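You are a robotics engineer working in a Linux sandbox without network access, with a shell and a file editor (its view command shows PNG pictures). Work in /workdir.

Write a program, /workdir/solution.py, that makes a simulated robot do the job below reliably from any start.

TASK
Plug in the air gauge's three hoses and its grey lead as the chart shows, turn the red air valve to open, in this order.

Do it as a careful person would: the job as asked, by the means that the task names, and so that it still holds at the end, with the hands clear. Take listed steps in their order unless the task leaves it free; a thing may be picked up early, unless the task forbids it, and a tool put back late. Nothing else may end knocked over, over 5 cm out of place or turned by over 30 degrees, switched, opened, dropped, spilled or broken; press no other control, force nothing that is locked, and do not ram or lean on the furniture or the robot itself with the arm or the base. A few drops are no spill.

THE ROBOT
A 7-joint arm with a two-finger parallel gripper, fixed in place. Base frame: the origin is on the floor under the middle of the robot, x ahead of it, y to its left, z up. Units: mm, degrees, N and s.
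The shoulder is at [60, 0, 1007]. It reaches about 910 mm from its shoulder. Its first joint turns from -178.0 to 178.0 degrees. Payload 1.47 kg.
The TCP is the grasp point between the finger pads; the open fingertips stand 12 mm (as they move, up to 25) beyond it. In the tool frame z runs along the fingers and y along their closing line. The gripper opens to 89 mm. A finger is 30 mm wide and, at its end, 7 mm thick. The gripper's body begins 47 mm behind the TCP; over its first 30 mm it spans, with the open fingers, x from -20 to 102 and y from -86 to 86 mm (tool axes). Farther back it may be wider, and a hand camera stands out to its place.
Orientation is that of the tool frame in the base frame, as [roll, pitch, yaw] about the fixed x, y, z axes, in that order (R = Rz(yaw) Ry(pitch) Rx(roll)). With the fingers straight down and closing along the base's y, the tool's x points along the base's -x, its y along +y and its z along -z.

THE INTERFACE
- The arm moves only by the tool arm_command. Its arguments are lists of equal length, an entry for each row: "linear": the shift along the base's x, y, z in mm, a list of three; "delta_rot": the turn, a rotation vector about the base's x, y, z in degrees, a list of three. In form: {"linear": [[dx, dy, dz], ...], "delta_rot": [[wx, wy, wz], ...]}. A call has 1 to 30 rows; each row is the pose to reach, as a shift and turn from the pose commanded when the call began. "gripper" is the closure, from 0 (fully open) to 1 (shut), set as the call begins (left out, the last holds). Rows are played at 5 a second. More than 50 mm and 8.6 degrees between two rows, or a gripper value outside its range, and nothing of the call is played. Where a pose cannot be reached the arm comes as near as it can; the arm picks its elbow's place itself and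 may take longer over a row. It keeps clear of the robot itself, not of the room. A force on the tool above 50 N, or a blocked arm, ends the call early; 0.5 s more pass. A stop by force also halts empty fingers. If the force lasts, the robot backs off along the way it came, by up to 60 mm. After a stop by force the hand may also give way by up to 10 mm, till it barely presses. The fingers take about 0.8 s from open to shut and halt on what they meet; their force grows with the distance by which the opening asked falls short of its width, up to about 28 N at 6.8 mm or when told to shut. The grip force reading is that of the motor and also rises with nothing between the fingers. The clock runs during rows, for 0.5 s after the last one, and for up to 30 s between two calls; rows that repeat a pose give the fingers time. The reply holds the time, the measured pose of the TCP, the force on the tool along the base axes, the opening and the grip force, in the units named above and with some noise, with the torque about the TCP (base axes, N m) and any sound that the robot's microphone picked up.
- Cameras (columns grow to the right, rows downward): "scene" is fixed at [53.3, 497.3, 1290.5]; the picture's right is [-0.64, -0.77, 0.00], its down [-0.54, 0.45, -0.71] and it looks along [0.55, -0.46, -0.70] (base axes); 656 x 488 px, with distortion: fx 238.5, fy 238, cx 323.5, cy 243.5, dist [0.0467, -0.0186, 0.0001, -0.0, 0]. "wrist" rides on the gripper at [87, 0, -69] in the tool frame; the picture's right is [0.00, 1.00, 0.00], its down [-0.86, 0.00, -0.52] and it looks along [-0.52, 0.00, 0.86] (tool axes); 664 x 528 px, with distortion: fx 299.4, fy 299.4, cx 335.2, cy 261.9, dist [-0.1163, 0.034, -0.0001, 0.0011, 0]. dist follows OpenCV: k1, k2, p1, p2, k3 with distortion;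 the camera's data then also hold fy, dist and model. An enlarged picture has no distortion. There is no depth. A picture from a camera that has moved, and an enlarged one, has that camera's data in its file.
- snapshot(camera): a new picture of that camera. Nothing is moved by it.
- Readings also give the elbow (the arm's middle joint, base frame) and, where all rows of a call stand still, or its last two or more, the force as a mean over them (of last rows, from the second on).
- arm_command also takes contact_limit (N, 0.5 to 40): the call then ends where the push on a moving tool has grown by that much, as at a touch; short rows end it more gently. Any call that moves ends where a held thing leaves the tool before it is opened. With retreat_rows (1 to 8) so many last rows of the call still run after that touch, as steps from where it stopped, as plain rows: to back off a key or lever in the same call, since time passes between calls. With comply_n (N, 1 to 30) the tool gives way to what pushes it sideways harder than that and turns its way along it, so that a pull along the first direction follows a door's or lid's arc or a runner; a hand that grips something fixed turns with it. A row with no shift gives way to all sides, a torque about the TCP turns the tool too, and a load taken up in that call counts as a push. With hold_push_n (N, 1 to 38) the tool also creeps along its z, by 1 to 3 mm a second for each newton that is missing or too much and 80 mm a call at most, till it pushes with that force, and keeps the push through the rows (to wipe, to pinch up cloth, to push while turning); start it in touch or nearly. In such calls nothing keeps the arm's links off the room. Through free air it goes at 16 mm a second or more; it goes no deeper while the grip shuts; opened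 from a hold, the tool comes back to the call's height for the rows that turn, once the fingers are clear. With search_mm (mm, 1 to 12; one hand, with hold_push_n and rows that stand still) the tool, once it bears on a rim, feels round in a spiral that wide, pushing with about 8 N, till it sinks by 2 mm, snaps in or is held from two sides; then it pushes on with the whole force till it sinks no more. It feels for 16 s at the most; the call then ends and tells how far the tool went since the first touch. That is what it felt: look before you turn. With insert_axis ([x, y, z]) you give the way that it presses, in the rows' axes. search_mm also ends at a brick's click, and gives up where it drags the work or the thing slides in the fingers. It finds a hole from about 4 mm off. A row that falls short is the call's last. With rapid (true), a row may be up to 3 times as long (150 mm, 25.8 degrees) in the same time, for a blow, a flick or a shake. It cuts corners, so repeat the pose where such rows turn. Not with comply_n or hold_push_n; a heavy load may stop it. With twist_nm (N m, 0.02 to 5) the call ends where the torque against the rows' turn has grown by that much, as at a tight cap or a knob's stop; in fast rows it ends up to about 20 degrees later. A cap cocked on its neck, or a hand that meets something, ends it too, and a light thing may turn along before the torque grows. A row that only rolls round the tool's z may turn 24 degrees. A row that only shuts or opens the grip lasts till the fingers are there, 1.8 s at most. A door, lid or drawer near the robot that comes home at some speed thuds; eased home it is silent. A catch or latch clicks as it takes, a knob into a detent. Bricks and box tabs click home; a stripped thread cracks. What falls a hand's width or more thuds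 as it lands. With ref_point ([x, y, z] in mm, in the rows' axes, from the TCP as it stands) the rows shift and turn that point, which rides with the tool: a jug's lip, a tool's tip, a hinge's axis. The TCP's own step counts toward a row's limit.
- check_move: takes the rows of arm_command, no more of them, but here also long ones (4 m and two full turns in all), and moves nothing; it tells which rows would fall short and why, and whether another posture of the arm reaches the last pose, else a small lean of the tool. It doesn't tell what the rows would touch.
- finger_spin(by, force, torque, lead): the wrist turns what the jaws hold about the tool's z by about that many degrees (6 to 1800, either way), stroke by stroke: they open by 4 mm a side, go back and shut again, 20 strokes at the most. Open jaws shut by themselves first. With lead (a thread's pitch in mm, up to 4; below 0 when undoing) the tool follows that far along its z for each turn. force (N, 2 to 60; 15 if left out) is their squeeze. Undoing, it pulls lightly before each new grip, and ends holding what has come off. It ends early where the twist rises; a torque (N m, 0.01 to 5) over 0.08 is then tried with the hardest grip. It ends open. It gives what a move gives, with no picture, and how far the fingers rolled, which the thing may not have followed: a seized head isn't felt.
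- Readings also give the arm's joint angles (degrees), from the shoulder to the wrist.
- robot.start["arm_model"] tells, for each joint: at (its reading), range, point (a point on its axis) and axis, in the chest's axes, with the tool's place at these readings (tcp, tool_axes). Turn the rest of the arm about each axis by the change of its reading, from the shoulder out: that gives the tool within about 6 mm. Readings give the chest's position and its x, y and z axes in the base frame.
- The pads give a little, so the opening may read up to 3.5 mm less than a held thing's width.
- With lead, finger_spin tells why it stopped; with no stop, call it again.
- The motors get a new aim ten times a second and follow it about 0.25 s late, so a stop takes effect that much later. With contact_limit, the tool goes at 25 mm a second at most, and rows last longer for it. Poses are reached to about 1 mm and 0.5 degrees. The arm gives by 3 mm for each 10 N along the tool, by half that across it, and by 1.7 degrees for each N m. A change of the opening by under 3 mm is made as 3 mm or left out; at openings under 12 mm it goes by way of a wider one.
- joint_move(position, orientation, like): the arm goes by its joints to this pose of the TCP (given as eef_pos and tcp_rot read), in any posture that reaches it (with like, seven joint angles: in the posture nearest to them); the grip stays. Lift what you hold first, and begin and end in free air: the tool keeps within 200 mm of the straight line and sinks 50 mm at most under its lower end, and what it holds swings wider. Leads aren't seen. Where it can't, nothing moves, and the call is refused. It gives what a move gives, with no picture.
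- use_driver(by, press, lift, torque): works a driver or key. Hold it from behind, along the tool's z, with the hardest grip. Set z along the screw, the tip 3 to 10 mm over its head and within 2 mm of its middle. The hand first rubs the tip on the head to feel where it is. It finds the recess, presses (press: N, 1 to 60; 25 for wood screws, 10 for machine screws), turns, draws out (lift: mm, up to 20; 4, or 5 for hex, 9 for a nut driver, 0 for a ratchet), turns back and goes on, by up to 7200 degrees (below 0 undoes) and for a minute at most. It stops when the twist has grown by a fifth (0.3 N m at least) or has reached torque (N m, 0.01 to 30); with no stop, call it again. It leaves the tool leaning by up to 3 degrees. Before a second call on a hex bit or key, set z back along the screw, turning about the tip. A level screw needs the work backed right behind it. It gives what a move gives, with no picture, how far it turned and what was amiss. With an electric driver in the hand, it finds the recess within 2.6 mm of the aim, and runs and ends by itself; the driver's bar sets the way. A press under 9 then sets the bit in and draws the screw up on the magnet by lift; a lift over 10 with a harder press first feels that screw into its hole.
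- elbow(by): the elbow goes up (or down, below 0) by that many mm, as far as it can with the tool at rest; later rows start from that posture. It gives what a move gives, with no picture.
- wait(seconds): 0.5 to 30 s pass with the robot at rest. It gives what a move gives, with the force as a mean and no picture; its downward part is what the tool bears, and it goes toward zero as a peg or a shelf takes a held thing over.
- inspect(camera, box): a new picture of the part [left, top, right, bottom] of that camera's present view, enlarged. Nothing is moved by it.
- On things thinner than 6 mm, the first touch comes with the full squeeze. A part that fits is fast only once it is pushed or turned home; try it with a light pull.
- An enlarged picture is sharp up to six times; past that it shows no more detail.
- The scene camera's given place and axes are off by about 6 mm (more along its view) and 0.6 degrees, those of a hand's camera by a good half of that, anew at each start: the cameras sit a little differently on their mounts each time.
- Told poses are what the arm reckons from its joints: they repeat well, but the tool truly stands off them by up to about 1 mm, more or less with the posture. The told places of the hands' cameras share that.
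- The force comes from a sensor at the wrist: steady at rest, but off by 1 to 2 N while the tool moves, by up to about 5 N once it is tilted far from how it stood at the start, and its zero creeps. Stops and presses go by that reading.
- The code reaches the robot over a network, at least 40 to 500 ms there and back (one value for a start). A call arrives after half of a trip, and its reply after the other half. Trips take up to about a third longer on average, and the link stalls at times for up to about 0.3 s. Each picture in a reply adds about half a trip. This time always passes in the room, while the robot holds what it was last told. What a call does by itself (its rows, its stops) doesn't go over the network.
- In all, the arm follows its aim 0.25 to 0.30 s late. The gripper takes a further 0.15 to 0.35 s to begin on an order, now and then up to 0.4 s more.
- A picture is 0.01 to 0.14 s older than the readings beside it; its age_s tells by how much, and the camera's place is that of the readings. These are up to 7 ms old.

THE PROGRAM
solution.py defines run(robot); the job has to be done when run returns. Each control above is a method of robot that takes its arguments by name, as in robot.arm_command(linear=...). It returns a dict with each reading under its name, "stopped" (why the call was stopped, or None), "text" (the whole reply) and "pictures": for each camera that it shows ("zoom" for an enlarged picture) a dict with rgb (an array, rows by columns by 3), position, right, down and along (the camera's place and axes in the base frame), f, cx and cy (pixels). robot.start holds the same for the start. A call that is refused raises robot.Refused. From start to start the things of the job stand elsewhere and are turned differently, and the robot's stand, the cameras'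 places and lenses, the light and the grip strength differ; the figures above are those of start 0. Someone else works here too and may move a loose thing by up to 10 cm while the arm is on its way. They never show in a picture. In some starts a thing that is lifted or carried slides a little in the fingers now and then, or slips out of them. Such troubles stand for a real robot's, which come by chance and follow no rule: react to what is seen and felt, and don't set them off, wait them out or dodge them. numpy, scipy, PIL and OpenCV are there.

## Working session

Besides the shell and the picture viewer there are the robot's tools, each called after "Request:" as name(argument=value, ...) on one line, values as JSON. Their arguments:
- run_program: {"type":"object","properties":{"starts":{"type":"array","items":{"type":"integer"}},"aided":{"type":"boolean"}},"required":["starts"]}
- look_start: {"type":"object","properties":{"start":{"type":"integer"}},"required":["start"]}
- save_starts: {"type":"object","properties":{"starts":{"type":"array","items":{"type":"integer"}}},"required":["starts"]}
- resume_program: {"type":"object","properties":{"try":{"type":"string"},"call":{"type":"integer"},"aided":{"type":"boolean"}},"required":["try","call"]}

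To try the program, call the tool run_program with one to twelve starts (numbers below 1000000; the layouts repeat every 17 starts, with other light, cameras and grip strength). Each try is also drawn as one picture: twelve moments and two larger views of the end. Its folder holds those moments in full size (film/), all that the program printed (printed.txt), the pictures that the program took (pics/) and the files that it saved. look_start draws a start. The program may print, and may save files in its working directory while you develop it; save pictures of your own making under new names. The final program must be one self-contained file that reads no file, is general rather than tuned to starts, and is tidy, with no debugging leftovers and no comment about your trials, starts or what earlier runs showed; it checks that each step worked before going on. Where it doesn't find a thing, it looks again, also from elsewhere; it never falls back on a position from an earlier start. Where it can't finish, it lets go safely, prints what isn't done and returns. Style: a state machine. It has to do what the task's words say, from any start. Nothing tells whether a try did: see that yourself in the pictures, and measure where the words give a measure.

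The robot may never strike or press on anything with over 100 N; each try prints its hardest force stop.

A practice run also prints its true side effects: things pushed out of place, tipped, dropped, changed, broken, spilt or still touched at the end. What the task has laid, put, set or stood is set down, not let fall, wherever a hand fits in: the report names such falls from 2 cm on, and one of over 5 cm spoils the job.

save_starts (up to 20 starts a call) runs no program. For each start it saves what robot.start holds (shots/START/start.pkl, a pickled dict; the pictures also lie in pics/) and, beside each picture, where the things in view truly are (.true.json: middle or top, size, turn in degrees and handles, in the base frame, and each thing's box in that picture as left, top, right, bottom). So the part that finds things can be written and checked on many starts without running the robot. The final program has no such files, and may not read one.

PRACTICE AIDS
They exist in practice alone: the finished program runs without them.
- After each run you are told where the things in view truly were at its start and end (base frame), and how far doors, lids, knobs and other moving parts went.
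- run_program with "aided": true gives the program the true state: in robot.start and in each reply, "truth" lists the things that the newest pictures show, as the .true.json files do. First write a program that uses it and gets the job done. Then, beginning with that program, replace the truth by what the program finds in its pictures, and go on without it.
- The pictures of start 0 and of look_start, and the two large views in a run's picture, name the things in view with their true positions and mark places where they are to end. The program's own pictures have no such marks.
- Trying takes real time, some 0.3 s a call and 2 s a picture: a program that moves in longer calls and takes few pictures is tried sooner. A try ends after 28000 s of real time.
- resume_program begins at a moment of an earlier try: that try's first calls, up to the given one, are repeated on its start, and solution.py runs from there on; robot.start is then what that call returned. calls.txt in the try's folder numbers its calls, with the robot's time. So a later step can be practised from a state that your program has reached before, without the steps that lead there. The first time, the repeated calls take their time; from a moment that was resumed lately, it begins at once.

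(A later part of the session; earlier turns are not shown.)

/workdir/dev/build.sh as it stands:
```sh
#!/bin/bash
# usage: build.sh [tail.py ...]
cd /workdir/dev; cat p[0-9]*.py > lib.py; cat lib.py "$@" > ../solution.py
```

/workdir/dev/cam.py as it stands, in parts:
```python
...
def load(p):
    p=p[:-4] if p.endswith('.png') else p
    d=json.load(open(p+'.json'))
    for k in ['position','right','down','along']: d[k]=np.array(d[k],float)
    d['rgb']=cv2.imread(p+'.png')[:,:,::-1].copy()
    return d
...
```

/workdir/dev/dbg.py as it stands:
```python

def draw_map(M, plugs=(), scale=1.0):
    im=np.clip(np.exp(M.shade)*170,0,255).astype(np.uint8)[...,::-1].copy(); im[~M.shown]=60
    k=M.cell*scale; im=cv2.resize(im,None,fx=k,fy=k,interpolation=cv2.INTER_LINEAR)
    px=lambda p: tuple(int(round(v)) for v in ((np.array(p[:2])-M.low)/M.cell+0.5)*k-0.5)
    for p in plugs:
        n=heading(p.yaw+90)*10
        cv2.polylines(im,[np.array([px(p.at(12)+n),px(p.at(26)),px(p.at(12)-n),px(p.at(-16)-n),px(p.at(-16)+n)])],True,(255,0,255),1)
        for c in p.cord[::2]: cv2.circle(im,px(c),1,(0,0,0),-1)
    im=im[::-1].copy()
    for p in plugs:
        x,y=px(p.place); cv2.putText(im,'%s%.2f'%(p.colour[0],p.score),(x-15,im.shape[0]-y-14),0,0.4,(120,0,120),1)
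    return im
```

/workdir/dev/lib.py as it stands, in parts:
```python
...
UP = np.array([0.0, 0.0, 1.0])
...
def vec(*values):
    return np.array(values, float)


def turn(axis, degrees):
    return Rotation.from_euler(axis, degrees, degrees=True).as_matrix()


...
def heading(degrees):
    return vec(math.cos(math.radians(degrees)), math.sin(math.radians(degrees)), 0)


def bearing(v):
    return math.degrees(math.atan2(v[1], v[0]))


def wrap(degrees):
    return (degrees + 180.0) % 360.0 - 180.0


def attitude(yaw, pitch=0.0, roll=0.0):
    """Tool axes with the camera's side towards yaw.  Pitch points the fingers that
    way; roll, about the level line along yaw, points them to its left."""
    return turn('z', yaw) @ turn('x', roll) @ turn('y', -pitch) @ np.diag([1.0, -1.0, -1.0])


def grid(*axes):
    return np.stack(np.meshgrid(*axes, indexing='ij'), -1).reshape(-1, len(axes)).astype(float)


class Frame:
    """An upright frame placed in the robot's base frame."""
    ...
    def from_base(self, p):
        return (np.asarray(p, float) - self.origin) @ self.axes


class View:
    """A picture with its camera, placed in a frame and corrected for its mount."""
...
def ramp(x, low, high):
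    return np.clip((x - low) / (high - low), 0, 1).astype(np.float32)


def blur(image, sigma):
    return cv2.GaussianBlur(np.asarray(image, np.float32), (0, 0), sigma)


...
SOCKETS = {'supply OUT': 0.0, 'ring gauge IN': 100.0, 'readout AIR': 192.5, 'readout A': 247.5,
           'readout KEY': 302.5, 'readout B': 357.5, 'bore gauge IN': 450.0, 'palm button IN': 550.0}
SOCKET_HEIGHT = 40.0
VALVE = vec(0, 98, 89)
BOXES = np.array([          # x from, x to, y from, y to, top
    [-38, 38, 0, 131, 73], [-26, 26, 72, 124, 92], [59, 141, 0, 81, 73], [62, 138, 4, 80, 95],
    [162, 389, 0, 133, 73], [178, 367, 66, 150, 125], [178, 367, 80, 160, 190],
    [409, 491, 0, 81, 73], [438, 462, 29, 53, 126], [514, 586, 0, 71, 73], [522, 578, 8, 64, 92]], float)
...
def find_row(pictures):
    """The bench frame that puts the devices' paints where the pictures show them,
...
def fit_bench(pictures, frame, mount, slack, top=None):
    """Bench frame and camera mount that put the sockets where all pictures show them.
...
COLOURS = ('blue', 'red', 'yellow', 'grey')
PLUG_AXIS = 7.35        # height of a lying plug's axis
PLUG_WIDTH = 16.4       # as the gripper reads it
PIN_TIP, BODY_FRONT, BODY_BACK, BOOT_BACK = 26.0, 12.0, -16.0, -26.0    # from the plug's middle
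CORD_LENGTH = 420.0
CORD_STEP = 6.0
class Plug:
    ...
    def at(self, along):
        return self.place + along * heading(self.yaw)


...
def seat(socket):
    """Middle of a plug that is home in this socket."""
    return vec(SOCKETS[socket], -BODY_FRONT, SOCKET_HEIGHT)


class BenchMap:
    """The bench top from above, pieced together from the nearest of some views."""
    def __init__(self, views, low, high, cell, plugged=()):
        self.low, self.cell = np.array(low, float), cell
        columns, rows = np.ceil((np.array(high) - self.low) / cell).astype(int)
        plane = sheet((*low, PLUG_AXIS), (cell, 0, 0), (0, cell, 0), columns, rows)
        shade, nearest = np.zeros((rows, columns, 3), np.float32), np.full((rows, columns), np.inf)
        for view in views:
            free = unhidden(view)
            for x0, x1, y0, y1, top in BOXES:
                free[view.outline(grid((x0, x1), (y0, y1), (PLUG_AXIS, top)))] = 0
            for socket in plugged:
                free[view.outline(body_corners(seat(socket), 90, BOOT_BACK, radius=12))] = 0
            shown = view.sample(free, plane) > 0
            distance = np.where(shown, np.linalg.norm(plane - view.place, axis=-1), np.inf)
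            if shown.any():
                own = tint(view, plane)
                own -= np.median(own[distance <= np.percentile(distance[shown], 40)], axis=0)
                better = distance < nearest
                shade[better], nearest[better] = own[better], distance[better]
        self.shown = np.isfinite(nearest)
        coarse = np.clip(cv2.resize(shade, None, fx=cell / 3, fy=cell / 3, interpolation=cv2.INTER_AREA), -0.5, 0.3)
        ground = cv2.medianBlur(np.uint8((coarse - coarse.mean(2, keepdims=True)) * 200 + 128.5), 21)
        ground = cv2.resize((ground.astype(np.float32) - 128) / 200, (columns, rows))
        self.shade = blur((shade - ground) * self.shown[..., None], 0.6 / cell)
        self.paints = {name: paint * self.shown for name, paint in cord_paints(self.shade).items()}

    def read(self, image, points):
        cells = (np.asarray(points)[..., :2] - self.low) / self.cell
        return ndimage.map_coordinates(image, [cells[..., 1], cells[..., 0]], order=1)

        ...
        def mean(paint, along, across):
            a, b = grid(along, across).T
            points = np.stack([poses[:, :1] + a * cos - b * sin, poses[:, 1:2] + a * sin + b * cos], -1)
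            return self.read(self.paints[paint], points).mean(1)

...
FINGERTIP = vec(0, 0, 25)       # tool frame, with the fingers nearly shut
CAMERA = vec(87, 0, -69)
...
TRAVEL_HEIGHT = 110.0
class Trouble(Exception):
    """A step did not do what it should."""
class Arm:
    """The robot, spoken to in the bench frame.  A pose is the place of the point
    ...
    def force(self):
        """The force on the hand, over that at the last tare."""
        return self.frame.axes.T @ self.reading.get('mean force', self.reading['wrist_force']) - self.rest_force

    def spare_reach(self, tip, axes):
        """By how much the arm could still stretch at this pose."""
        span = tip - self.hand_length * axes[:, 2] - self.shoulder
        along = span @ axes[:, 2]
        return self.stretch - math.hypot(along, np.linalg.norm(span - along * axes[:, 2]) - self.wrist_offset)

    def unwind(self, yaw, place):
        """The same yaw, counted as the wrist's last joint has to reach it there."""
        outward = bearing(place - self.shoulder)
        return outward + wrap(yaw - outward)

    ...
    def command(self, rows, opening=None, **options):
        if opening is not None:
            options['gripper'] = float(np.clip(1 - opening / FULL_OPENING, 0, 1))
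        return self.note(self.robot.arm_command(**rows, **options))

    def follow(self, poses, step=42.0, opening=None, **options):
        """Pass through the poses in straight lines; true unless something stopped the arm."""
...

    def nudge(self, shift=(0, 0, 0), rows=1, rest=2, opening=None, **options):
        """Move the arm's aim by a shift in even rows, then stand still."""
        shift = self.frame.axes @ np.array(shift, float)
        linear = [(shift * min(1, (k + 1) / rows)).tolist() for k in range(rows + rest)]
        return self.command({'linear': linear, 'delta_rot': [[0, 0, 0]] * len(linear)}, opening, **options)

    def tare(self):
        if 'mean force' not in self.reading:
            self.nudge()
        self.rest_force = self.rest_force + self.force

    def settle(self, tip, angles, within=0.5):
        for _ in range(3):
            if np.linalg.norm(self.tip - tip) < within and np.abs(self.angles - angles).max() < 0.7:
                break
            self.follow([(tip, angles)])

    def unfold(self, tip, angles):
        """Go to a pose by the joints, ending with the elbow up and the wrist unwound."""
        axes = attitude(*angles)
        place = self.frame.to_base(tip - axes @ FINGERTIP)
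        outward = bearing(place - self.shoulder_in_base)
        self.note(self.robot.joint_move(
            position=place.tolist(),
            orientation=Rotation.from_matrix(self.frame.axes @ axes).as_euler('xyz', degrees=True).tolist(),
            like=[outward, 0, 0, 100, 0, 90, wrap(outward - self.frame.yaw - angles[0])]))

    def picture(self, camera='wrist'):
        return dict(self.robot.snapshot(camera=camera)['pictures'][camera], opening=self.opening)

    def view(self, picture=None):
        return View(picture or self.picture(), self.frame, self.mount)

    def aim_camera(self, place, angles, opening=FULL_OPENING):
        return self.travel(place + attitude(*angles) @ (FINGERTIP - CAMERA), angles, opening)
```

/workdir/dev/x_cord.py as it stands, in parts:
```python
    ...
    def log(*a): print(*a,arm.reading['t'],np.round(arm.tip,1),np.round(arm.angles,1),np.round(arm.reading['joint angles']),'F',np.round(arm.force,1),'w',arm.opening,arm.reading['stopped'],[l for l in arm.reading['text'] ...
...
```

View /tmp/m.png

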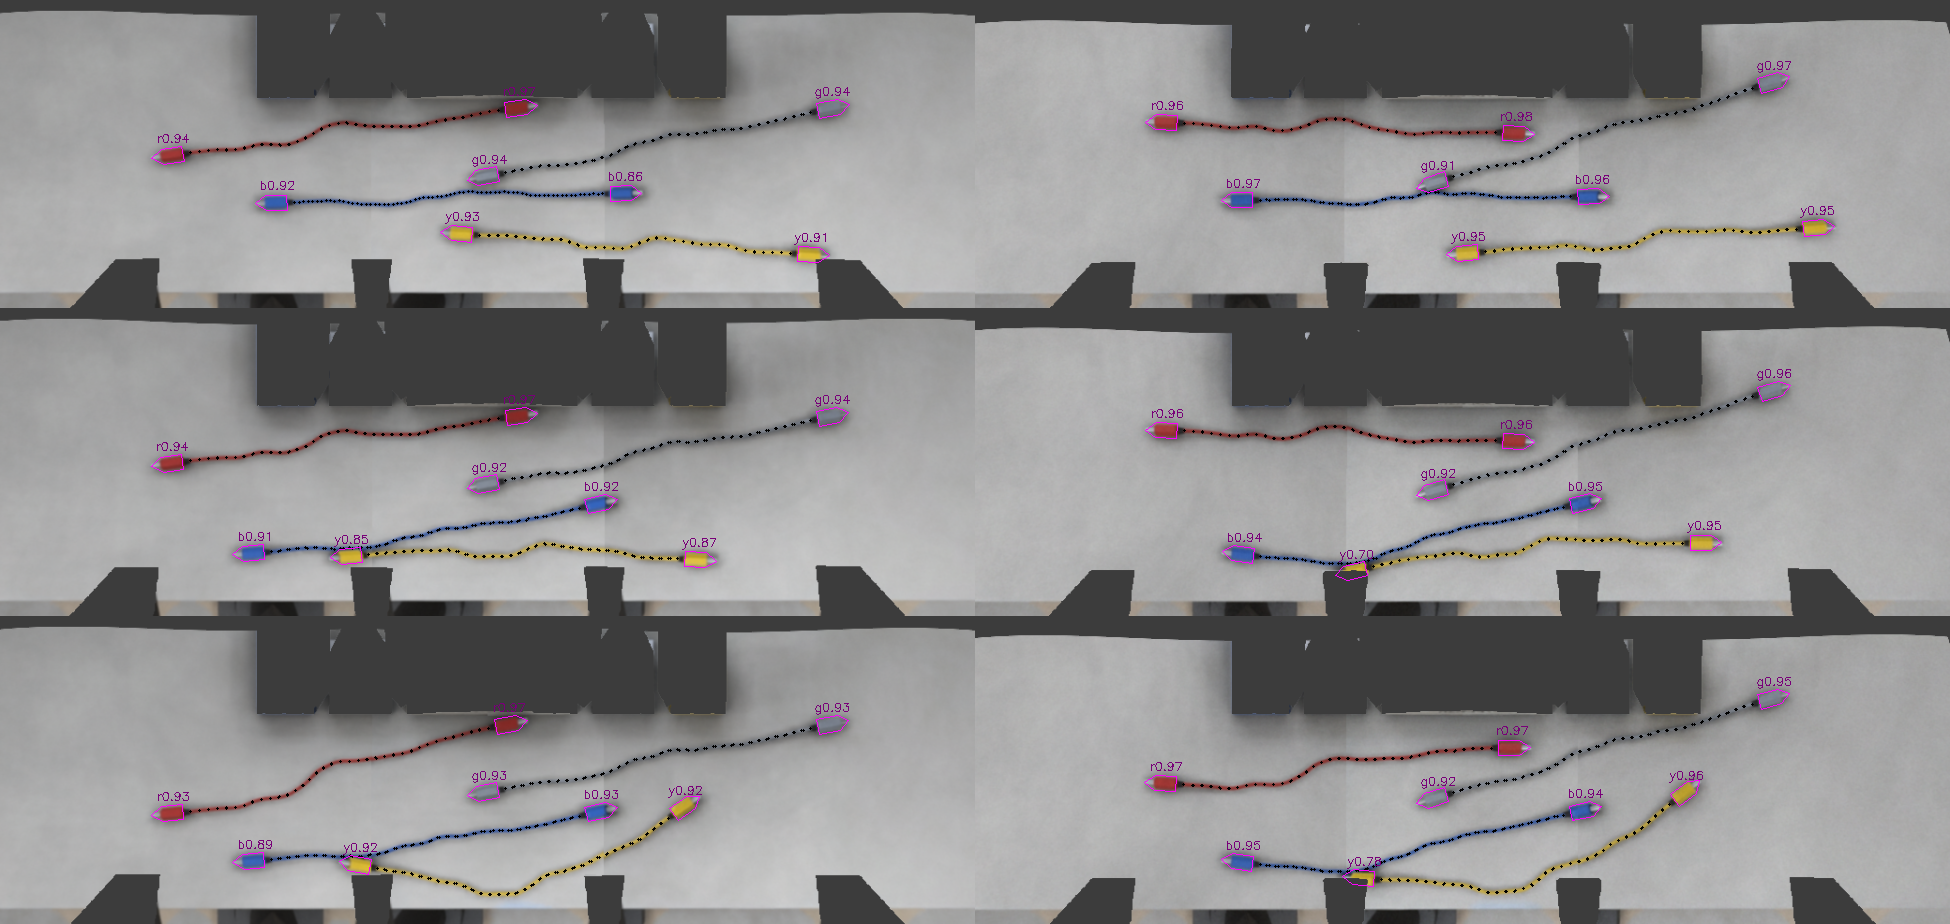

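```bash
cd /workdir
cat > dev/p6_plan.py <<'E'

# ---------------------------------------------------------------- planning grasps

def hand_points(opening):
    """Points on the hand's outside, in the tool's axes from between the fingertips."""
    parts = [grid(np.linspace(-16, 16, 5), (side * (opening / 2 + out),), (-height,))
             for side in (1, -1) for height, out in ((0, 7), (12, 14), (27, 14), (42, 14))]
    parts += [grid((-8, 0, 8), (side * (opening / 2 + out),), (-height,))
              for side in (1, -1) for height, out in ((45, 21), (52, 29), (58, 36), (63, 44), (68, 52), (78, 52))]
    parts.append(grid(np.linspace(-22, 28, 5), np.linspace(-53, 53, 9), (-72, -100)))
    parts += [grid((x,), (-13, 0, 13), (-height,)) for x, height in ((96, 92), (108, 112), (75, 105), (50, 125))]
    parts.append(grid((-58, -40), (-18, 0, 18), (-105,)))
    return np.vstack(parts)


def clearance(points, plugged=()):
    """Distance of each point from the devices and the plugs that stand out of them."""
    boxes = np.vstack([BOXES] + [(SOCKETS[s] - 9, SOCKETS[s] + 9, -40, 0, SOCKET_HEIGHT + 9) for s in plugged])
    x, y, z = np.moveaxis(np.asarray(points, float)[..., None], -2, 0)
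    gaps = np.stack([np.maximum(boxes[:, 0] - x, x - boxes[:, 1]),
                     np.maximum(boxes[:, 2] - y, y - boxes[:, 3]), z - boxes[:, 4]])
    return (np.linalg.norm(np.maximum(gaps, 0), axis=0) + np.minimum(gaps.max(0), 0)).min(-1)


def corner_drop(axes, opening):
    """How far the fingers' lowest corner lies under the point between their tips."""
    return 15 * abs(axes[2, 0]) + (opening / 2 + 7) * abs(axes[2, 1])


class Grasp:
    """A hold on a plug, or on its cord so far (arc) behind its boot, from the bench."""

    def __init__(self, plug, arc, point, angles, opening, clutter, cost):
        self.plug, self.arc, self.point, self.angles = plug, arc, point, angles
        self.opening, self.clutter, self.cost = opening, clutter, cost
        self.axes = attitude(*angles)
        down = self.axes[:, 2]
        self.tip = point + down * (corner_drop(self.axes, opening) - point[2]) / down[2]


class Planner:
    """Chooses grasps and moves from a map of the bench top."""

    def __init__(self, arm, bench, plugged):
        self.arm, self.bench, self.plugged = arm, bench, plugged
        self.anything = np.max(list(bench.paints.values()), 0)
        self.others = {colour: np.max([bench.paints[c] for c in COLOURS if c != colour], 0) for colour in COLOURS}

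    def clutter(self, colour, point, yaw, thickness, opening, aside=0.0):
        """Area in mm2 of whatever else lies under the fingers or between them."""
        along, across = grid(np.arange(-17, 18, 2), np.arange(-opening / 2 - 8, opening / 2 + 8.1, 1) + aside).T
        points = point + along[:, None] * heading(yaw) + across[:, None] * heading(yaw + 90)
        beside = np.abs(across) > thickness / 2 + 2.5
        weight = np.where(np.abs(across - aside) > opening / 2 - 1, 1.0, 0.5)
        found = np.where(beside, self.bench.read(self.anything, points), self.bench.read(self.others[colour], points))
        return 2 * float((ramp(found, 0.3, 0.7) * weight).sum())

    def fits(self, grasp):
        outward = bearing(grasp.tip - self.arm.shoulder)
        return (abs(grasp.angles[0] - outward) < 152 and self.arm.spare_reach(grasp.tip, grasp.axes) > 10
                and clearance(grasp.tip + hand_points(grasp.opening) @ grasp.axes.T, self.plugged).min() > 3)

    def first_fitting(self, grasps):
        return next((g for g in sorted(grasps, key=lambda g: g.cost) if self.fits(g)), None)

    def body_grasps(self, plug, offsets, flips, pitches, rolls):
        for offset, opening, aside in itertools.product(offsets, (28, 23), (0, -3, 3)):
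            if abs(aside) > opening / 2 - 10:
                continue
            clutter = self.clutter(plug.colour, plug.at(offset), plug.yaw, 17, opening, aside)
            point = plug.at(offset) + aside * heading(plug.yaw + 90)
            for flip, pitch, roll in itertools.product(flips, pitches, rolls):
                cost = (clutter / 10 + (28 - opening) / 10 + abs(aside) / 6 + abs(offset + 7) / 10
                        + abs(pitch - 9) / 6 + (roll / 9) ** 2)
                angles = vec(self.arm.unwind(plug.yaw + flip, point), pitch, roll)
                yield Grasp(plug, 0, point, angles, opening, clutter, cost)

    def cord_grasps(self, plug, longest):
        for k in range(4, min(len(plug.cord) - 4, round(longest / CORD_STEP)), 2):
            point, yaw = plug.cord[k], bearing(plug.cord[k - 2] - plug.cord[k + 2])
            clutter = self.clutter(plug.colour, point, yaw, 7, 18)
            for flip, pitch, roll in itertools.product((0, 180), (0, 8), (0, -5, 5, -9, 9)):
                cost = 1 + clutter / 10 + k * CORD_STEP / 70 + pitch / 8 + (roll / 6) ** 2
                angles = vec(self.arm.unwind(yaw + flip, point), pitch, roll)
                yield Grasp(plug, k * CORD_STEP, point, angles, 18, clutter, cost)

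    def grasp_to_plug_in(self, plug, tolerated=25):
        """A hold with the pin towards the camera and the fingers clear of the body's front."""
        grasps = self.body_grasps(plug, (-7, -10), (0,), (9, 14), (0, -5, 5, -9, 9, -13, 13))
        return self.first_fitting(g for g in grasps if g.clutter < tolerated)

    def grasp_to_shift(self, plug, avoid=(), longest=260):
        """Any hold by which a plug can be moved, away from the places where one has failed."""
        grasps = itertools.chain(self.body_grasps(plug, (-7, 3, 12), (0, 180), (0, 9, 18), (0, -9, 9, -16, 16)),
                                 self.cord_grasps(plug, longest))
        return self.first_fitting(g for g in grasps if g.clutter < 150
                                  and all(np.linalg.norm(g.point - place) > 14 for place in avoid))

    def shift_for(self, grasp, anchor):
        """Shift and turn of the hand that leave the plug where it is easy to take.
        The anchor is where the cord's other end is plugged in, or None."""
        plug, arm = grasp.plug, self.arm
        steps = np.arange(-260, 261, 20)
        moves = grid(steps, steps[5:-5], (0, -20, 20, -40, 40, -70, 70))
        shifts, turns = np.c_[moves[:, :2], np.zeros(len(moves))], moves[:, 2]

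        def ways(degrees):
            return np.c_[np.cos(np.radians(degrees)), np.sin(np.radians(degrees)), np.zeros(len(degrees))]

        hands, lever = grasp.point + shifts, plug.place - grasp.point
        length, pointing = np.linalg.norm(lever[:2]), bearing(lever) if grasp.arc else plug.yaw
        stiff = float(np.interp(grasp.arc, (50, 110, 260), (1, 0.85, 0.45)))
        rigid = hands + length * ways(pointing + turns)
        trailing = plug.place - hands
        trailing = hands + trailing * length / np.maximum(np.linalg.norm(trailing, axis=1), 1)[:, None]
        places, yaws = stiff * rigid + (1 - stiff) * trailing, plug.yaw + stiff * turns
        tails = hands - 90 * ways(pointing + turns)

        def over(x, limit, scale):
            return np.maximum(x - limit, 0) / scale

        crowd = blur(self.others[plug.colour], 9 / self.bench.cell)
        outward = np.degrees(np.arctan2(*(places - arm.shoulder).T[1::-1]))
        cost = np.linalg.norm(shifts, axis=1) / 150 + np.abs(turns) / 70
        cost += sum(self.bench.read(crowd, places + along * ways(yaws)) for along in (-25, -7, 12)) * 8
        cost += over(-clearance(places, self.plugged), -95, 8) + over(places[:, 1], -60, 40)
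        cost += over(np.linalg.norm((places - arm.shoulder)[:, :2], axis=1), arm.stretch + 30, 8)
        cost += over(-np.linalg.norm((places - arm.shoulder)[:, :2], axis=1), -290, 10)
        cost += over(np.abs(wrap(yaws - outward)), 130, 5)
        cost += over(np.abs(grasp.angles[0] + turns - np.degrees(np.arctan2(*(hands - arm.shoulder).T[1::-1]))), 150, 1)
        for points, margin in ((places, 45), (hands, 35), (tails, 10)):
            cost += over(self.bench.edge + margin - points[:, 1], 0, 4)
        cost += over(-clearance(hands, self.plugged), -min(75, clearance(grasp.point, self.plugged)), 1)
        cost += over(-clearance(tails, ()), -15, 10)
        cost += over(np.linalg.norm((hands - arm.shoulder)[:, :2], axis=1), arm.stretch + 60, 1)
        cost += over(-np.linalg.norm(places - plug.place, axis=1), -35, 3)
        if anchor is not None:
            cost += over(np.linalg.norm(hands - anchor, axis=1), max(
                CORD_LENGTH - grasp.arc - 40, np.linalg.norm(grasp.point - anchor)), 2)
        best = np.argmin(cost)
        return shifts[best], turns[best]
E
cat > dev/p7_job.py <<'E'

# ---------------------------------------------------------------- the job

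SURVEY_POSES = [((40, -140, 215), (180, 22, -18)), ((140, -100, 215), (90, 24, 0)), ((120, -140, 215), (0, 20, 14)),
                ((480, -140, 215), (0, 22, 18)), ((500, -150, 215), (90, 42, 0)), ((330, -130, 215), (90, 34, 0)),
                ((330, -140, 215), (160, 15, -18))]
LOOK_POSES = [((x, -115, 340), (90, 16, 0)) for x in (-40, 270, 580)]
CARRY_HEIGHT = 55.0
LANE = -85.0            # y at which a carried plug clears those that are plugged in
PIN_LENGTH = PIN_TIP - BODY_FRONT


class Job:
    """The state machine: each state is a method that returns the next one."""

    def __init__(self, robot):
        self.arm = Arm(robot)
        self.wiring = {}                # colour: its two sockets, from left to right
        self.plugged = {}               # socket: colour
        self.setbacks = {name: 0 for name in SOCKETS}
        self.bad_holds = []
        self.survey_pictures, self.touches = [], []
        self.bench, self.loose = None, {}
        self.plug = self.socket = self.grasp = self.held = None
        self.valve_open, self.rounds = False, 0

    def run(self):
        state = self.find_bench
        while state:
            try:
                state = state()
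            except Trouble as trouble:
                print(f'{state.__name__}: {trouble}')
                state = self.recover

    # ------------------------------------------------------------ getting the lie of things

    def find_bench(self):
        self.arm.frame, quality = find_row(list(self.arm.robot.start['pictures'].values()))
        return self.survey

    def survey(self):
        arm = self.arm
        arm.unfold(vec(200, -160, 220), (90, 10, 0))
        for place, angles in SURVEY_POSES:
            arm.aim_camera(vec(*place), angles)
            self.survey_pictures.append(arm.picture())
        for slack in (30, 6):
            arm.frame, arm.mount, sightings = fit_bench(self.survey_pictures, arm.frame, arm.mount, slack)
        self.wiring = {'blue': ('supply OUT', 'readout AIR'), 'red': ('ring gauge IN', 'readout A'),
                       'yellow': ('readout B', 'bore gauge IN'), 'grey': ('readout KEY', 'palm button IN')}
        return self.look

    def look(self):
        arm, views = self.arm, []
        self.rounds += 1
        if self.rounds > 40:
            return None
        for place, angles in LOOK_POSES[::1 if arm.tip[0] < 270 else -1]:
            arm.aim_camera(vec(*place), angles)
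            if arm.twisted():
                arm.unfold(arm.tip, arm.angles)
            views.append(arm.view())
        self.bench = BenchMap(views, (-380, -300), (920, 110), 1.25, self.plugged)
        self.loose = {}
        for colour, sockets in self.wiring.items():
            empty = [socket for socket in sockets if socket not in self.plugged]
            plugs = [p for p in self.bench.plugs(colour) if len(p.cord) > 5][:len(empty)]
            plugs.sort(key=lambda p: p.place[0])
            if len(plugs) < len(empty) and plugs and plugs[0].cord[-1, 0] < plugs[0].place[0]:
                empty = empty[1:]
            self.loose.update(zip(empty, plugs))
        return self.choose

    # ------------------------------------------------------------ deciding

    def partner(self, socket):
        return next(other for pair in self.wiring.values() if socket in pair for other in pair if other != socket)

    def rank(self, socket, takeable):
        """Low for the plugs to see to first: those that the loops of others would come to cover."""
        plug, other = self.loose[socket], self.partner(socket)
        rank = min(-plug.place[1], 200) / 400 + 0.7 * self.setbacks[socket]
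        rank += 0 if -60 < plug.place[0] < 520 else 1
        rank += 0.5 if other not in self.plugged and not socket.startswith('readout') else 0
        rank += 0.3 if not takeable and plug.place[1] < -60 else 0
        rank += 3 if plug.colour == 'grey' and other in self.plugged else 0
        return rank

    def choose(self):
        if len(self.plugged) == len(SOCKETS):
            return self.turn_valve
        planner = Planner(self.arm, self.bench, self.plugged)
        direct = {socket: planner.grasp_to_plug_in(plug) for socket, plug in self.loose.items()}
        queue = sorted(self.loose, key=lambda socket: self.rank(socket, direct[socket]))
        while queue:
            self.socket = queue.pop(0)
            self.plug, other = self.loose[self.socket], self.partner(self.socket)
            self.grasp = direct[self.socket]
            if self.grasp:
                return self.pick
            self.grasp = planner.grasp_to_shift(self.plug, self.bad_holds)
            if self.grasp:
                return self.shift
            queue.sort(key=lambda socket: socket != other)
        return self.look

    # ------------------------------------------------------------ taking and moving plugs

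    def look_closely(self):
        """A map of the planned hold's surroundings, from straight above it."""
        arm, grasp = self.arm, self.grasp
        angles = vec(grasp.angles[0], 12, grasp.angles[2] / 2)
        axes = attitude(*angles)
        camera = vec(*grasp.point[:2], 205)
        while clearance(camera + (FINGERTIP - CAMERA + hand_points(30)) @ axes.T).min() < 12:
            camera[2] += 10
        if not arm.aim_camera(camera, angles, grasp.opening):
            if np.linalg.norm(arm.tip - camera - axes @ (FINGERTIP - CAMERA)) > 60:
                raise Trouble('cannot get over the plug')
        return BenchMap([arm.view()], grasp.point[:2] - 110, grasp.point[:2] + 110, 0.7, self.plugged)

    def find_again(self, close):
        found = [p for p in close.plugs(self.plug.colour) if np.linalg.norm(p.place - self.plug.place) < 30]
        if not found:
            raise Trouble(f'the {self.plug.colour} plug is no longer where it was')
        return found[0]

    def close_on(self, grasp):
        """Come down on the bench round a plug or cord and shut the fingers.
        Gives the height of what the fingers met."""
        arm = self.arm
        above = grasp.tip + 9 * UP
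        if not arm.follow([(grasp.tip + 60 * UP, grasp.angles), (grasp.tip + 24 * UP, grasp.angles)],
                          opening=grasp.opening):
            raise Trouble('stopped on the way down')
        arm.settle(grasp.tip + 24 * UP, grasp.angles, within=1.0)
        if np.linalg.norm(arm.tip - grasp.tip - 24 * UP) > 3 or np.abs(arm.angles - grasp.angles).max() > 3:
            self.bad_holds.append(grasp.point)
            raise Trouble('cannot reach the hold')
        arm.tare()
        aside = (grasp.tip - arm.tip) * (1, 1, 0)
        shifts = [aside - depth * UP for depth in (*np.arange(4, 17, 4), *np.arange(17.5, 29, 1.5))]
        arm.slide(shifts, contact_limit=3.0)
        level = arm.tip[2] - corner_drop(arm.axes, grasp.opening)
        if level > 7:
            self.bad_holds.append(grasp.point)
            raise Trouble('the fingers came down on something')
        arm.nudge(rest=4, opening=0)
        return level

    def pick(self):
        arm = self.arm
        close = self.look_closely()
        self.plug = self.find_again(close)
        self.grasp = Planner(arm, close, self.plugged).grasp_to_plug_in(self.plug, tolerated=45)
        if not self.grasp:
            self.bad_holds.append(self.plug.at(-7))
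            raise Trouble('no clear hold on the plug')
        level = self.close_on(self.grasp)
        if abs(arm.opening - PLUG_WIDTH) > 2.2:
            raise Trouble(f'the fingers shut to {arm.opening:.1f} mm')
        self.level = level
        middle = vec(*self.plug.place[:2], PLUG_AXIS + (level if level < 2.5 else 1.0))
        self.held = arm.axes.T @ (middle - arm.tip) * (1, 0, 1)
        self.held_pitch = arm.angles[1]
        self.first_sight = arm.robot.inspect(camera='wrist', box=[255, 225, 415, 385])
        return self.carry

    def hold_at(self, middle, roll):
        """The pose that has the held plug's middle there, level and pointing at the devices."""
        angles = vec(90, self.held_pitch, roll)
        return middle - attitude(*angles) @ self.held, angles

    def carry(self):
        arm, home = self.arm, seat(self.socket)

        def spare(roll):
            tip, angles = self.hold_at(home + (0, 6, 0), roll)
            return arm.spare_reach(tip, attitude(*angles))

        self.roll = next((roll for roll in (0, -5, -10, -15, -20) if spare(roll) > 22), -25)
        waiting = home - (0, PIN_LENGTH + 9, 0)
        over, angles = self.hold_at(vec(*waiting[:2], CARRY_HEIGHT), self.roll)
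        lifted = vec(*arm.tip[:2], over[2])
        path = [(lifted, arm.angles), (vec(lifted[0], min(lifted[1], LANE), over[2]), arm.angles),
                (vec(over[0], LANE, over[2]), angles), (over, angles), self.hold_at(waiting, self.roll)]
        if not arm.follow(path, step=25) or abs(arm.opening - PLUG_WIDTH) > 2.5:
            raise Trouble('lost the plug on the way')
        arm.settle(*path[-1])
        arm.robot.inspect(camera='wrist', box=[255, 225, 415, 385])
        return self.insert

    def depth(self):
        """How far the held plug's pin is in the socket."""
        return (self.arm.tip + self.arm.axes @ self.held)[1] + PIN_TIP

    def insert(self):
        arm, inward = self.arm, vec(0, 1, 0)
        arm.tare()
        arm.heard = ''
        aside = (self.hold_at(seat(self.socket), self.roll)[0] - arm.tip) * (1, 0, 1)
        arm.slide([aside + inward * y for y in np.linspace(3, 8 - self.depth(), 9)], contact_limit=7.0)
        if self.depth() < 4:
            arm.nudge(rest=3, hold_push_n=10, search_mm=6, insert_axis=(arm.frame.axes @ inward).tolist())
        arm.nudge()
        if self.depth() < 4:
            raise Trouble('the pin did not find the socket')
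        for _ in range(16):
            push = -arm.force[1]
            if 'snap' in arm.heard or push > 27:
                break
            arm.nudge(0.3 * arm.force * (1, 0, 1) + inward * (2.5 if push < 10 else 1.8))
        self.ease()
        start = self.depth()
        for _ in range(8):
            arm.nudge(0.3 * arm.force * (1, 0, 1) - inward * 0.9)
            if arm.force[1] > 4.5 or start - self.depth() > 3:
                break
        fast = arm.force[1] > 4.5
        if not fast:
            raise Trouble('the plug did not take')
        self.ease()
        self.plugged[self.socket] = self.plug.colour
        return self.let_go

    def ease(self):
        """Give way till the hand presses on nothing."""
        for _ in range(4):
            if np.linalg.norm(self.arm.force) < 2.5:
                break
            self.arm.nudge(0.4 * self.arm.force)

    def let_go(self):
        arm = self.arm
        arm.nudge(rest=3, opening=arm.opening + 12)
        arm.follow([(arm.tip - 20 * arm.axes[:, 2], arm.angles), (vec(*arm.tip[:2], TRAVEL_HEIGHT), arm.angles)])
        self.held = None
        return self.look

    def shift(self):
        arm, grasp = self.arm, self.grasp
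        other = self.partner(self.socket)
        anchor = seat(other) - (0, 26, 0) if other in self.plugged else None
        move, turning = Planner(arm, self.bench, self.plugged).shift_for(grasp, anchor)
        close = self.look_closely()
        paint = close.paints[self.plug.colour]
        across = np.arange(-9, 9.1, 0.5)[:, None] * heading(grasp.angles[0] + 90)
        profile = sum(close.read(paint, grasp.point + across + along * heading(grasp.angles[0])) for along in (-8, 0, 8))
        if profile.max() < 1:
            raise Trouble(f'the {self.plug.colour} cord is no longer where it was')
        if grasp.arc:
            grasp.tip = grasp.tip + profile @ across / profile.sum()
        self.close_on(grasp)
        if arm.opening < 2:
            self.bad_holds.append(grasp.point)
            raise Trouble('the fingers shut on nothing')
        start, angles = arm.tip, vec(arm.angles[0] + turning, *arm.angles[1:])
        arm.follow([(start + 14 * UP, arm.angles), (start + move + 14 * UP, angles), (start + move + 2 * UP, angles)],
                   step=18)
        return self.let_go

    def recover(self):
        """Put down what is held and draw back."""
        arm = self.arm
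        if self.socket:
            self.setbacks[self.socket] += 1
        if self.held is not None:
            if self.depth() > -12:
                arm.follow([(arm.tip - (0, 12 + self.depth(), 0), arm.angles)], step=5)
            angles = vec(90, self.held_pitch, 0)
            spot = vec(arm.tip[0], -120, corner_drop(attitude(*angles), 17) + 2)
            arm.follow([(vec(*spot[:2], CARRY_HEIGHT), angles), (spot, angles)], step=20)
        return self.let_go

    # ------------------------------------------------------------ the valve

    def turn_valve(self):
        arm = self.arm
        start, end = vec(45, 15, 0), vec(137, 15, 0)
        tip = vec(*VALVE[:2], 81)
        arm.aim_camera(vec(0, 85, 270), (90, 25, 0), 40)
        arm.picture()
        arm.follow([(tip + 50 * UP, start), (tip, start)], opening=40)
        arm.tare()
        arm.nudge(rest=5, opening=0)
        arm.follow([(tip, start + (end - start) * k / 20) for k in range(1, 21)], twist_nm=0.8)
        arm.nudge(rest=4, opening=40)
        arm.follow([(tip + 50 * UP, arm.angles)])
        arm.aim_camera(vec(0, 85, 270), (90, 25, 0), 40)
        arm.picture()
        arm.aim_camera(*map(np.array, LOOK_POSES[1]))
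        arm.picture()
        return None


def run(robot):
    Job(robot).run()
E
python3 - <<'E'
p='/workdir/dev/p5_arm.py'; s=open(p).read()
s=s.replace('''    def nudge(self, shift=(0, 0, 0), rows=1, rest=2, opening=None, **options):
        """Move the arm's aim by a shift in even rows, then stand still."""
        shift = self.frame.axes @ np.array(shift, float)
        linear = [(shift * min(1, (k + 1) / rows)).tolist() for k in range(rows + rest)]
        return self.command({'linear': linear, 'delta_rot': [[0, 0, 0]] * len(linear)}, opening, **options)
''','''    def slide(self, shifts, opening=None, **options):
        """Move the arm's aim through these shifts from where it is now."""
        linear = (np.array(shifts, float) @ self.frame.axes.T).tolist()
        return self.command({'linear': linear, 'delta_rot': [[0, 0, 0]] * len(linear)}, opening, **options)

    def nudge(self, shift=(0, 0, 0), rest=2, opening=None, **options):
        return self.slide([shift] * (1 + rest), opening, **options)
''')
s=s.replace('''    def unfold(self''','''    def twisted(self):
        joints = self.reading['joint angles']
        return abs(joints[2]) > 70 or abs(joints[4]) > 90 or joints[5] < 0

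    def unfold(self''')
open(p,'w').write(s)
p='/workdir/dev/p4_plugs.py'; s=open(p).read()
s=s.replace('''        self.shown = np.isfinite(nearest)
''','''        self.shown = np.isfinite(nearest)
        bare = (np.abs(shade[..., 2] - shade[..., 0]) < 0.07) & (np.abs(shade.mean(2)) < 0.5) & self.shown
        beyond = np.flatnonzero((bare.sum(1) < 0.35 * self.shown.sum(1)) & (plane[:, 0, 1] < -180))
        self.edge = plane[beyond.max(), 0, 1] if len(beyond) else low[1]
''')
open(p,'w').write(s)
E
cat > dev/x_full.py <<'E'

import pickle
_LOG=open('log.txt','w'); _DATA=[]
def _w(*a): print(*a,file=_LOG,flush=True)
class _Spy:
    def __init__(s,robot): s._r=robot; s.start=robot.start; s.Refused=robot.Refused; s.job=None; s.n=0; s.truth=robot.start.get('truth'); s.state=''
    def __getattr__(s,name):
        f=getattr(s._r,name)
        def call(**k):
            r=f(**k); s.n+=1
            if r.get('pictures'):
                s.truth=r.get('truth'); j=s.job; a=j.arm
                info=dict(n=s.n,state=s.state,truth=s.truth,frame=(a.frame.origin,a.frame.yaw),mount=a.mount,tip=a.tip,axes=a.axes,opening=a.opening,held=j.held,socket=j.socket,colour=j.plug.colour if j.plug else None,plugged=dict(j.plugged))
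                _DATA.append(info); pickle.dump(_DATA,open('data.pkl','wb'))
                if s.truth and j.held is not None:
                    m=a.tip+a.axes@j.held
                    T=[t for t in s.truth if 'plug' in t['name'] and j.plug.colour in t['name']]
                    if T:
                        t=min(T,key=lambda t:np.linalg.norm(a.frame.from_base(t['centre'])-m)); e=a.frame.from_base(t['centre'])-m
                        _w('   #%d in-hand truth-est (along,left,up)'%s.n,np.round(e@turn('z',a.angles[0]),1),'tilt',t.get('tilt'),'yaw',round(wrap(2*(t.get('yaw',0)+90-a.frame.yaw-a.angles[0]))/2))
            return r
        return call
def _f(x,n=1): return '['+' '.join(('%.'+str(n)+'f')%v for v in x)+']'
_note=Arm.note
def _note2(self,reply):
    r=_note(self,reply); j=self.robot.job
    ex=[l[:70] for l in reply['text'].splitlines() if 'short' in l or 'heard' in l]
    _w('  #%d t%.0f'%(self.robot.n,reply['t']),_f(self.tip),_f(self.angles),'F',_f(self.force),'w',self.opening,('d %.1f'%j.depth() if j and j.held is not None and j.depth()>-12 else ''),'J',_f([reply['joint angles'][i] for i in (2,4,5,6)],0),(reply['stopped'] or '')[:150],*ex)
    return r
Arm.note=_note2
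def _wrapstate(name):
    f=getattr(Job,name)
    def g(self):
        spy=self.arm.robot; spy.state=name; gr=self.grasp
        _w('==',name,*([self.socket,self.plug.colour,_f(self.plug.place[:2],0),round(self.plug.yaw),'arc',gr.arc,_f(gr.angles,0),'open',gr.opening,'clutter',round(gr.clutter)] if name in('pick','shift','carry') else []))
        try: r=f(self)
        except Trouble as e: _w('!! TROUBLE',name,e); raise
        if name=='look' and self.bench is not None:
            im=draw_map(self.bench,self.loose.values(),0.5); cv2.putText(im,'#%d'%spy.n,(4,14),0,0.5,(255,255,255),1)
            for s,c in self.plugged.items(): cv2.circle(im,(int((SOCKETS[s]+380)*.5),48),4,{'blue':(255,80,0),'red':(0,0,255),'yellow':(0,220,255),'grey':(200,200,200)}[c],-1)
            cv2.imwrite('map%02d.png'%self.rounds,im); _w('   edge',self.bench.edge,{s:(_f(p.place[:2],0),round(p.yaw),round(p.score,2)) for s,p in self.loose.items()})
        return r
    g.__name__=name; setattr(Job,name,g)
for _n in 'find_bench survey read_chart look choose pick carry insert let_go shift recover turn_valve check_valve reseat park'.split():
    if hasattr(Job,_n): _wrapstate(_n)
def run(robot):
    spy=_Spy(robot); job=Job(spy); spy.job=job
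    if 'RESUME' in globals(): RESUME(job)
    else: job.run()
E
cat > dev/maps.py <<'E'
import sys,glob,cv2,numpy as np
ims=[cv2.imread(f) for d in sys.argv[1:] for f in sorted(glob.glob(d+'/map*.png'))]
while len(ims)%3: ims.append(ims[0]*0)
cv2.imwrite('/tmp/m.png',np.vstack([np.hstack(ims[i:i+3]) for i in range(0,len(ims),3)]))
E
dev/build.sh dbg.py x_full.py; python3 - <<'E'
import sys; sys.path.insert(0,'/workdir/dev')
from lib import *
import pickle,time
class R: pass
for i in (3,6,7,8):
    D=pickle.load(open(f'/workdir/runs/011_start{i}/data.pkl','rb')); r=R(); r.start=pickle.load(open(f'/workdir/shots/{i}/start.pkl','rb')); arm=Arm(r)
    pics=[p for k,p,*_ in D['pics'] if k=='survey']
    f,m=Frame(*D['frame']),np.zeros(6)
    for slack in (30,6): f,m,n=fit_bench(pics,f,m,slack)
    arm.frame=f
    M=BenchMap([View(p,f,m) for k,p,*_ in D['pics'] if k=='over'],(-380,-300),(920,110),1.25); P=Planner(arm,M,{}); print(i,M.edge,arm.stretch,arm.hand_length,arm.wrist_offset)
    for c in COLOURS:
        for p in M.plugs(c):
            t=time.time(); g=P.grasp_to_plug_in(p); sh=''
            if not g:
                g=P.grasp_to_shift(p); sh=g and P.shift_for(g,None)
            print('  ',c,np.round(p.place[:2]),round(p.yaw),g and (g.arc,np.round(g.angles),g.opening,round(g.clutter)),sh,round(time.time()-t,2))
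E
```

```text
3 -262.5 648.8210072235662 271.80074 76.00800746480863
   blue [ -14. -141.] -178 (0, array([182.,   9.,   0.]), 28, 0)  0.01
   blue [ 450. -127.] 2 (0, array([2., 9., 0.]), 28, 0)  0.0
   red [310. -14.] 8 (252.0, array([30.,  8.,  5.]), 18, 0) (array([-100., -120.,    0.]), np.float64(0.0)) 0.2
   red [-152.  -77.] -172 (0, array([188.,   9.,   0.]), 28, 0)  0.01
   yellow [ 233. -182.] 177 (0, array([177.,   9.,   0.]), 28, 0)  0.01
   yellow [ 700. -209.] -3 (0, array([-3.,  9.,  0.]), 28, 0)  0.01
   grey [727. -14.] 11 (96.0, array([10.,  0.,  5.]), 18, 0) (array([-120., -100.,    0.]), np.float64(0.0)) 0.04
   grey [ 268. -105.] -169 (0, array([191.,   9.,   0.]), 28, 1)  0.0
6 -262.5 648.8113018812513 271.82403 76.00391699598448
   blue [-41. -34.] 179 (0, array([-1.,  9.,  0.]), 28, 4) (array([-60., -40.,   0.]), np.float64(0.0)) 0.1
   blue [423. -12.] 6 None None 0.39
   red [285. -68.] 4 (24.0, array([8., 0., 0.]), 18, 0) (array([  0., -60.,   0.]), np.float64(0.0)) 0.04
   red [-181. -103.] -175 (0, array([185.,   9.,   0.]), 28, 0)  0.01
   yellow [ 743. -158.] 2 (96.0, array([1., 0., 0.]), 18, 0) (array([-140.,  -40.,    0.]), np.float64(0.0)) 0.04
   yellow [ 276. -178.] -177 (0, array([183.,   9.,   0.]), 28, 0)  0.01
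   grey [656.  -3.] 12 (252.0, array([24.,  0.,  5.]), 18, 0) (array([-140., -120.,    0.]), np.float64(0.0)) 0.1
   grey [ 199. -103.] -167 (0, array([193.,   9.,   0.]), 28, 0)  0.01
7 -262.5 648.9047012946382 271.7867600000001 75.96803103177544
   blue [ -26. -136.] -179 (0, array([181.,   9.,   0.]), 28, 0)  0.01
   blue [ 437. -132.] 0 (0, array([0., 9., 0.]), 28, 0)  0.0
   red [340. -47.] -2 (0, array([-2.,  9., 13.]), 28, 0)  0.04
   red [-127.  -32.] 178 (0, array([178.,   9.,   0.]), 28, 0)  0.01
   yellow [ 741. -173.] 4 (0, array([4., 9., 0.]), 28, 0)  0.01
   yellow [ 275. -207.] -176 (0, array([184.,   9.,   0.]), 28, 0)  0.0
   grey [681.  21.] 17 (0, array([17., 18., 16.]), 28, 0) (array([-100., -120.,    0.]), np.float64(0.0)) 0.09
   grey [ 233. -113.] -163 (24.0, array([195.,   0.,   0.]), 18, 0) (array([-20., -60.,   0.]), np.float64(0.0)) 0.04
8 -262.5 648.7676602708618 271.85472000000004 76.05863265647692
   blue [ 278. -145.] -5 (0, array([-5.,  9.,  0.]), 28, 0)  0.01
   blue [-187. -103.] 175 (0, array([175.,   9.,   0.]), 28, 0)  0.0
   red [ 301. -100.] -21 (72.0, array([-11.,   0.,   0.]), 18, 0) (array([ 40., -40.,   0.]), np.float64(0.0)) 0.04
   red [-153.    9.] 168 (0, array([168.,   9.,   0.]), 28, 0)  0.01
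   yellow [ 701. -156.] 5 (0, array([ 5., 14., 13.]), 28, 0)  0.01
   yellow [ 237. -198.] -174 (0, array([186.,   9.,   0.]), 28, 0)  0.0
   grey [543. -57.] 5 (0, array([5., 9., 5.]), 28, 0)  0.01
   grey [  82. -105.] -174 (24.0, array([184.,   0.,   0.]), 18, 0) (array([  0., -60.,   0.]), np.float64(0.0)) 0.04
```

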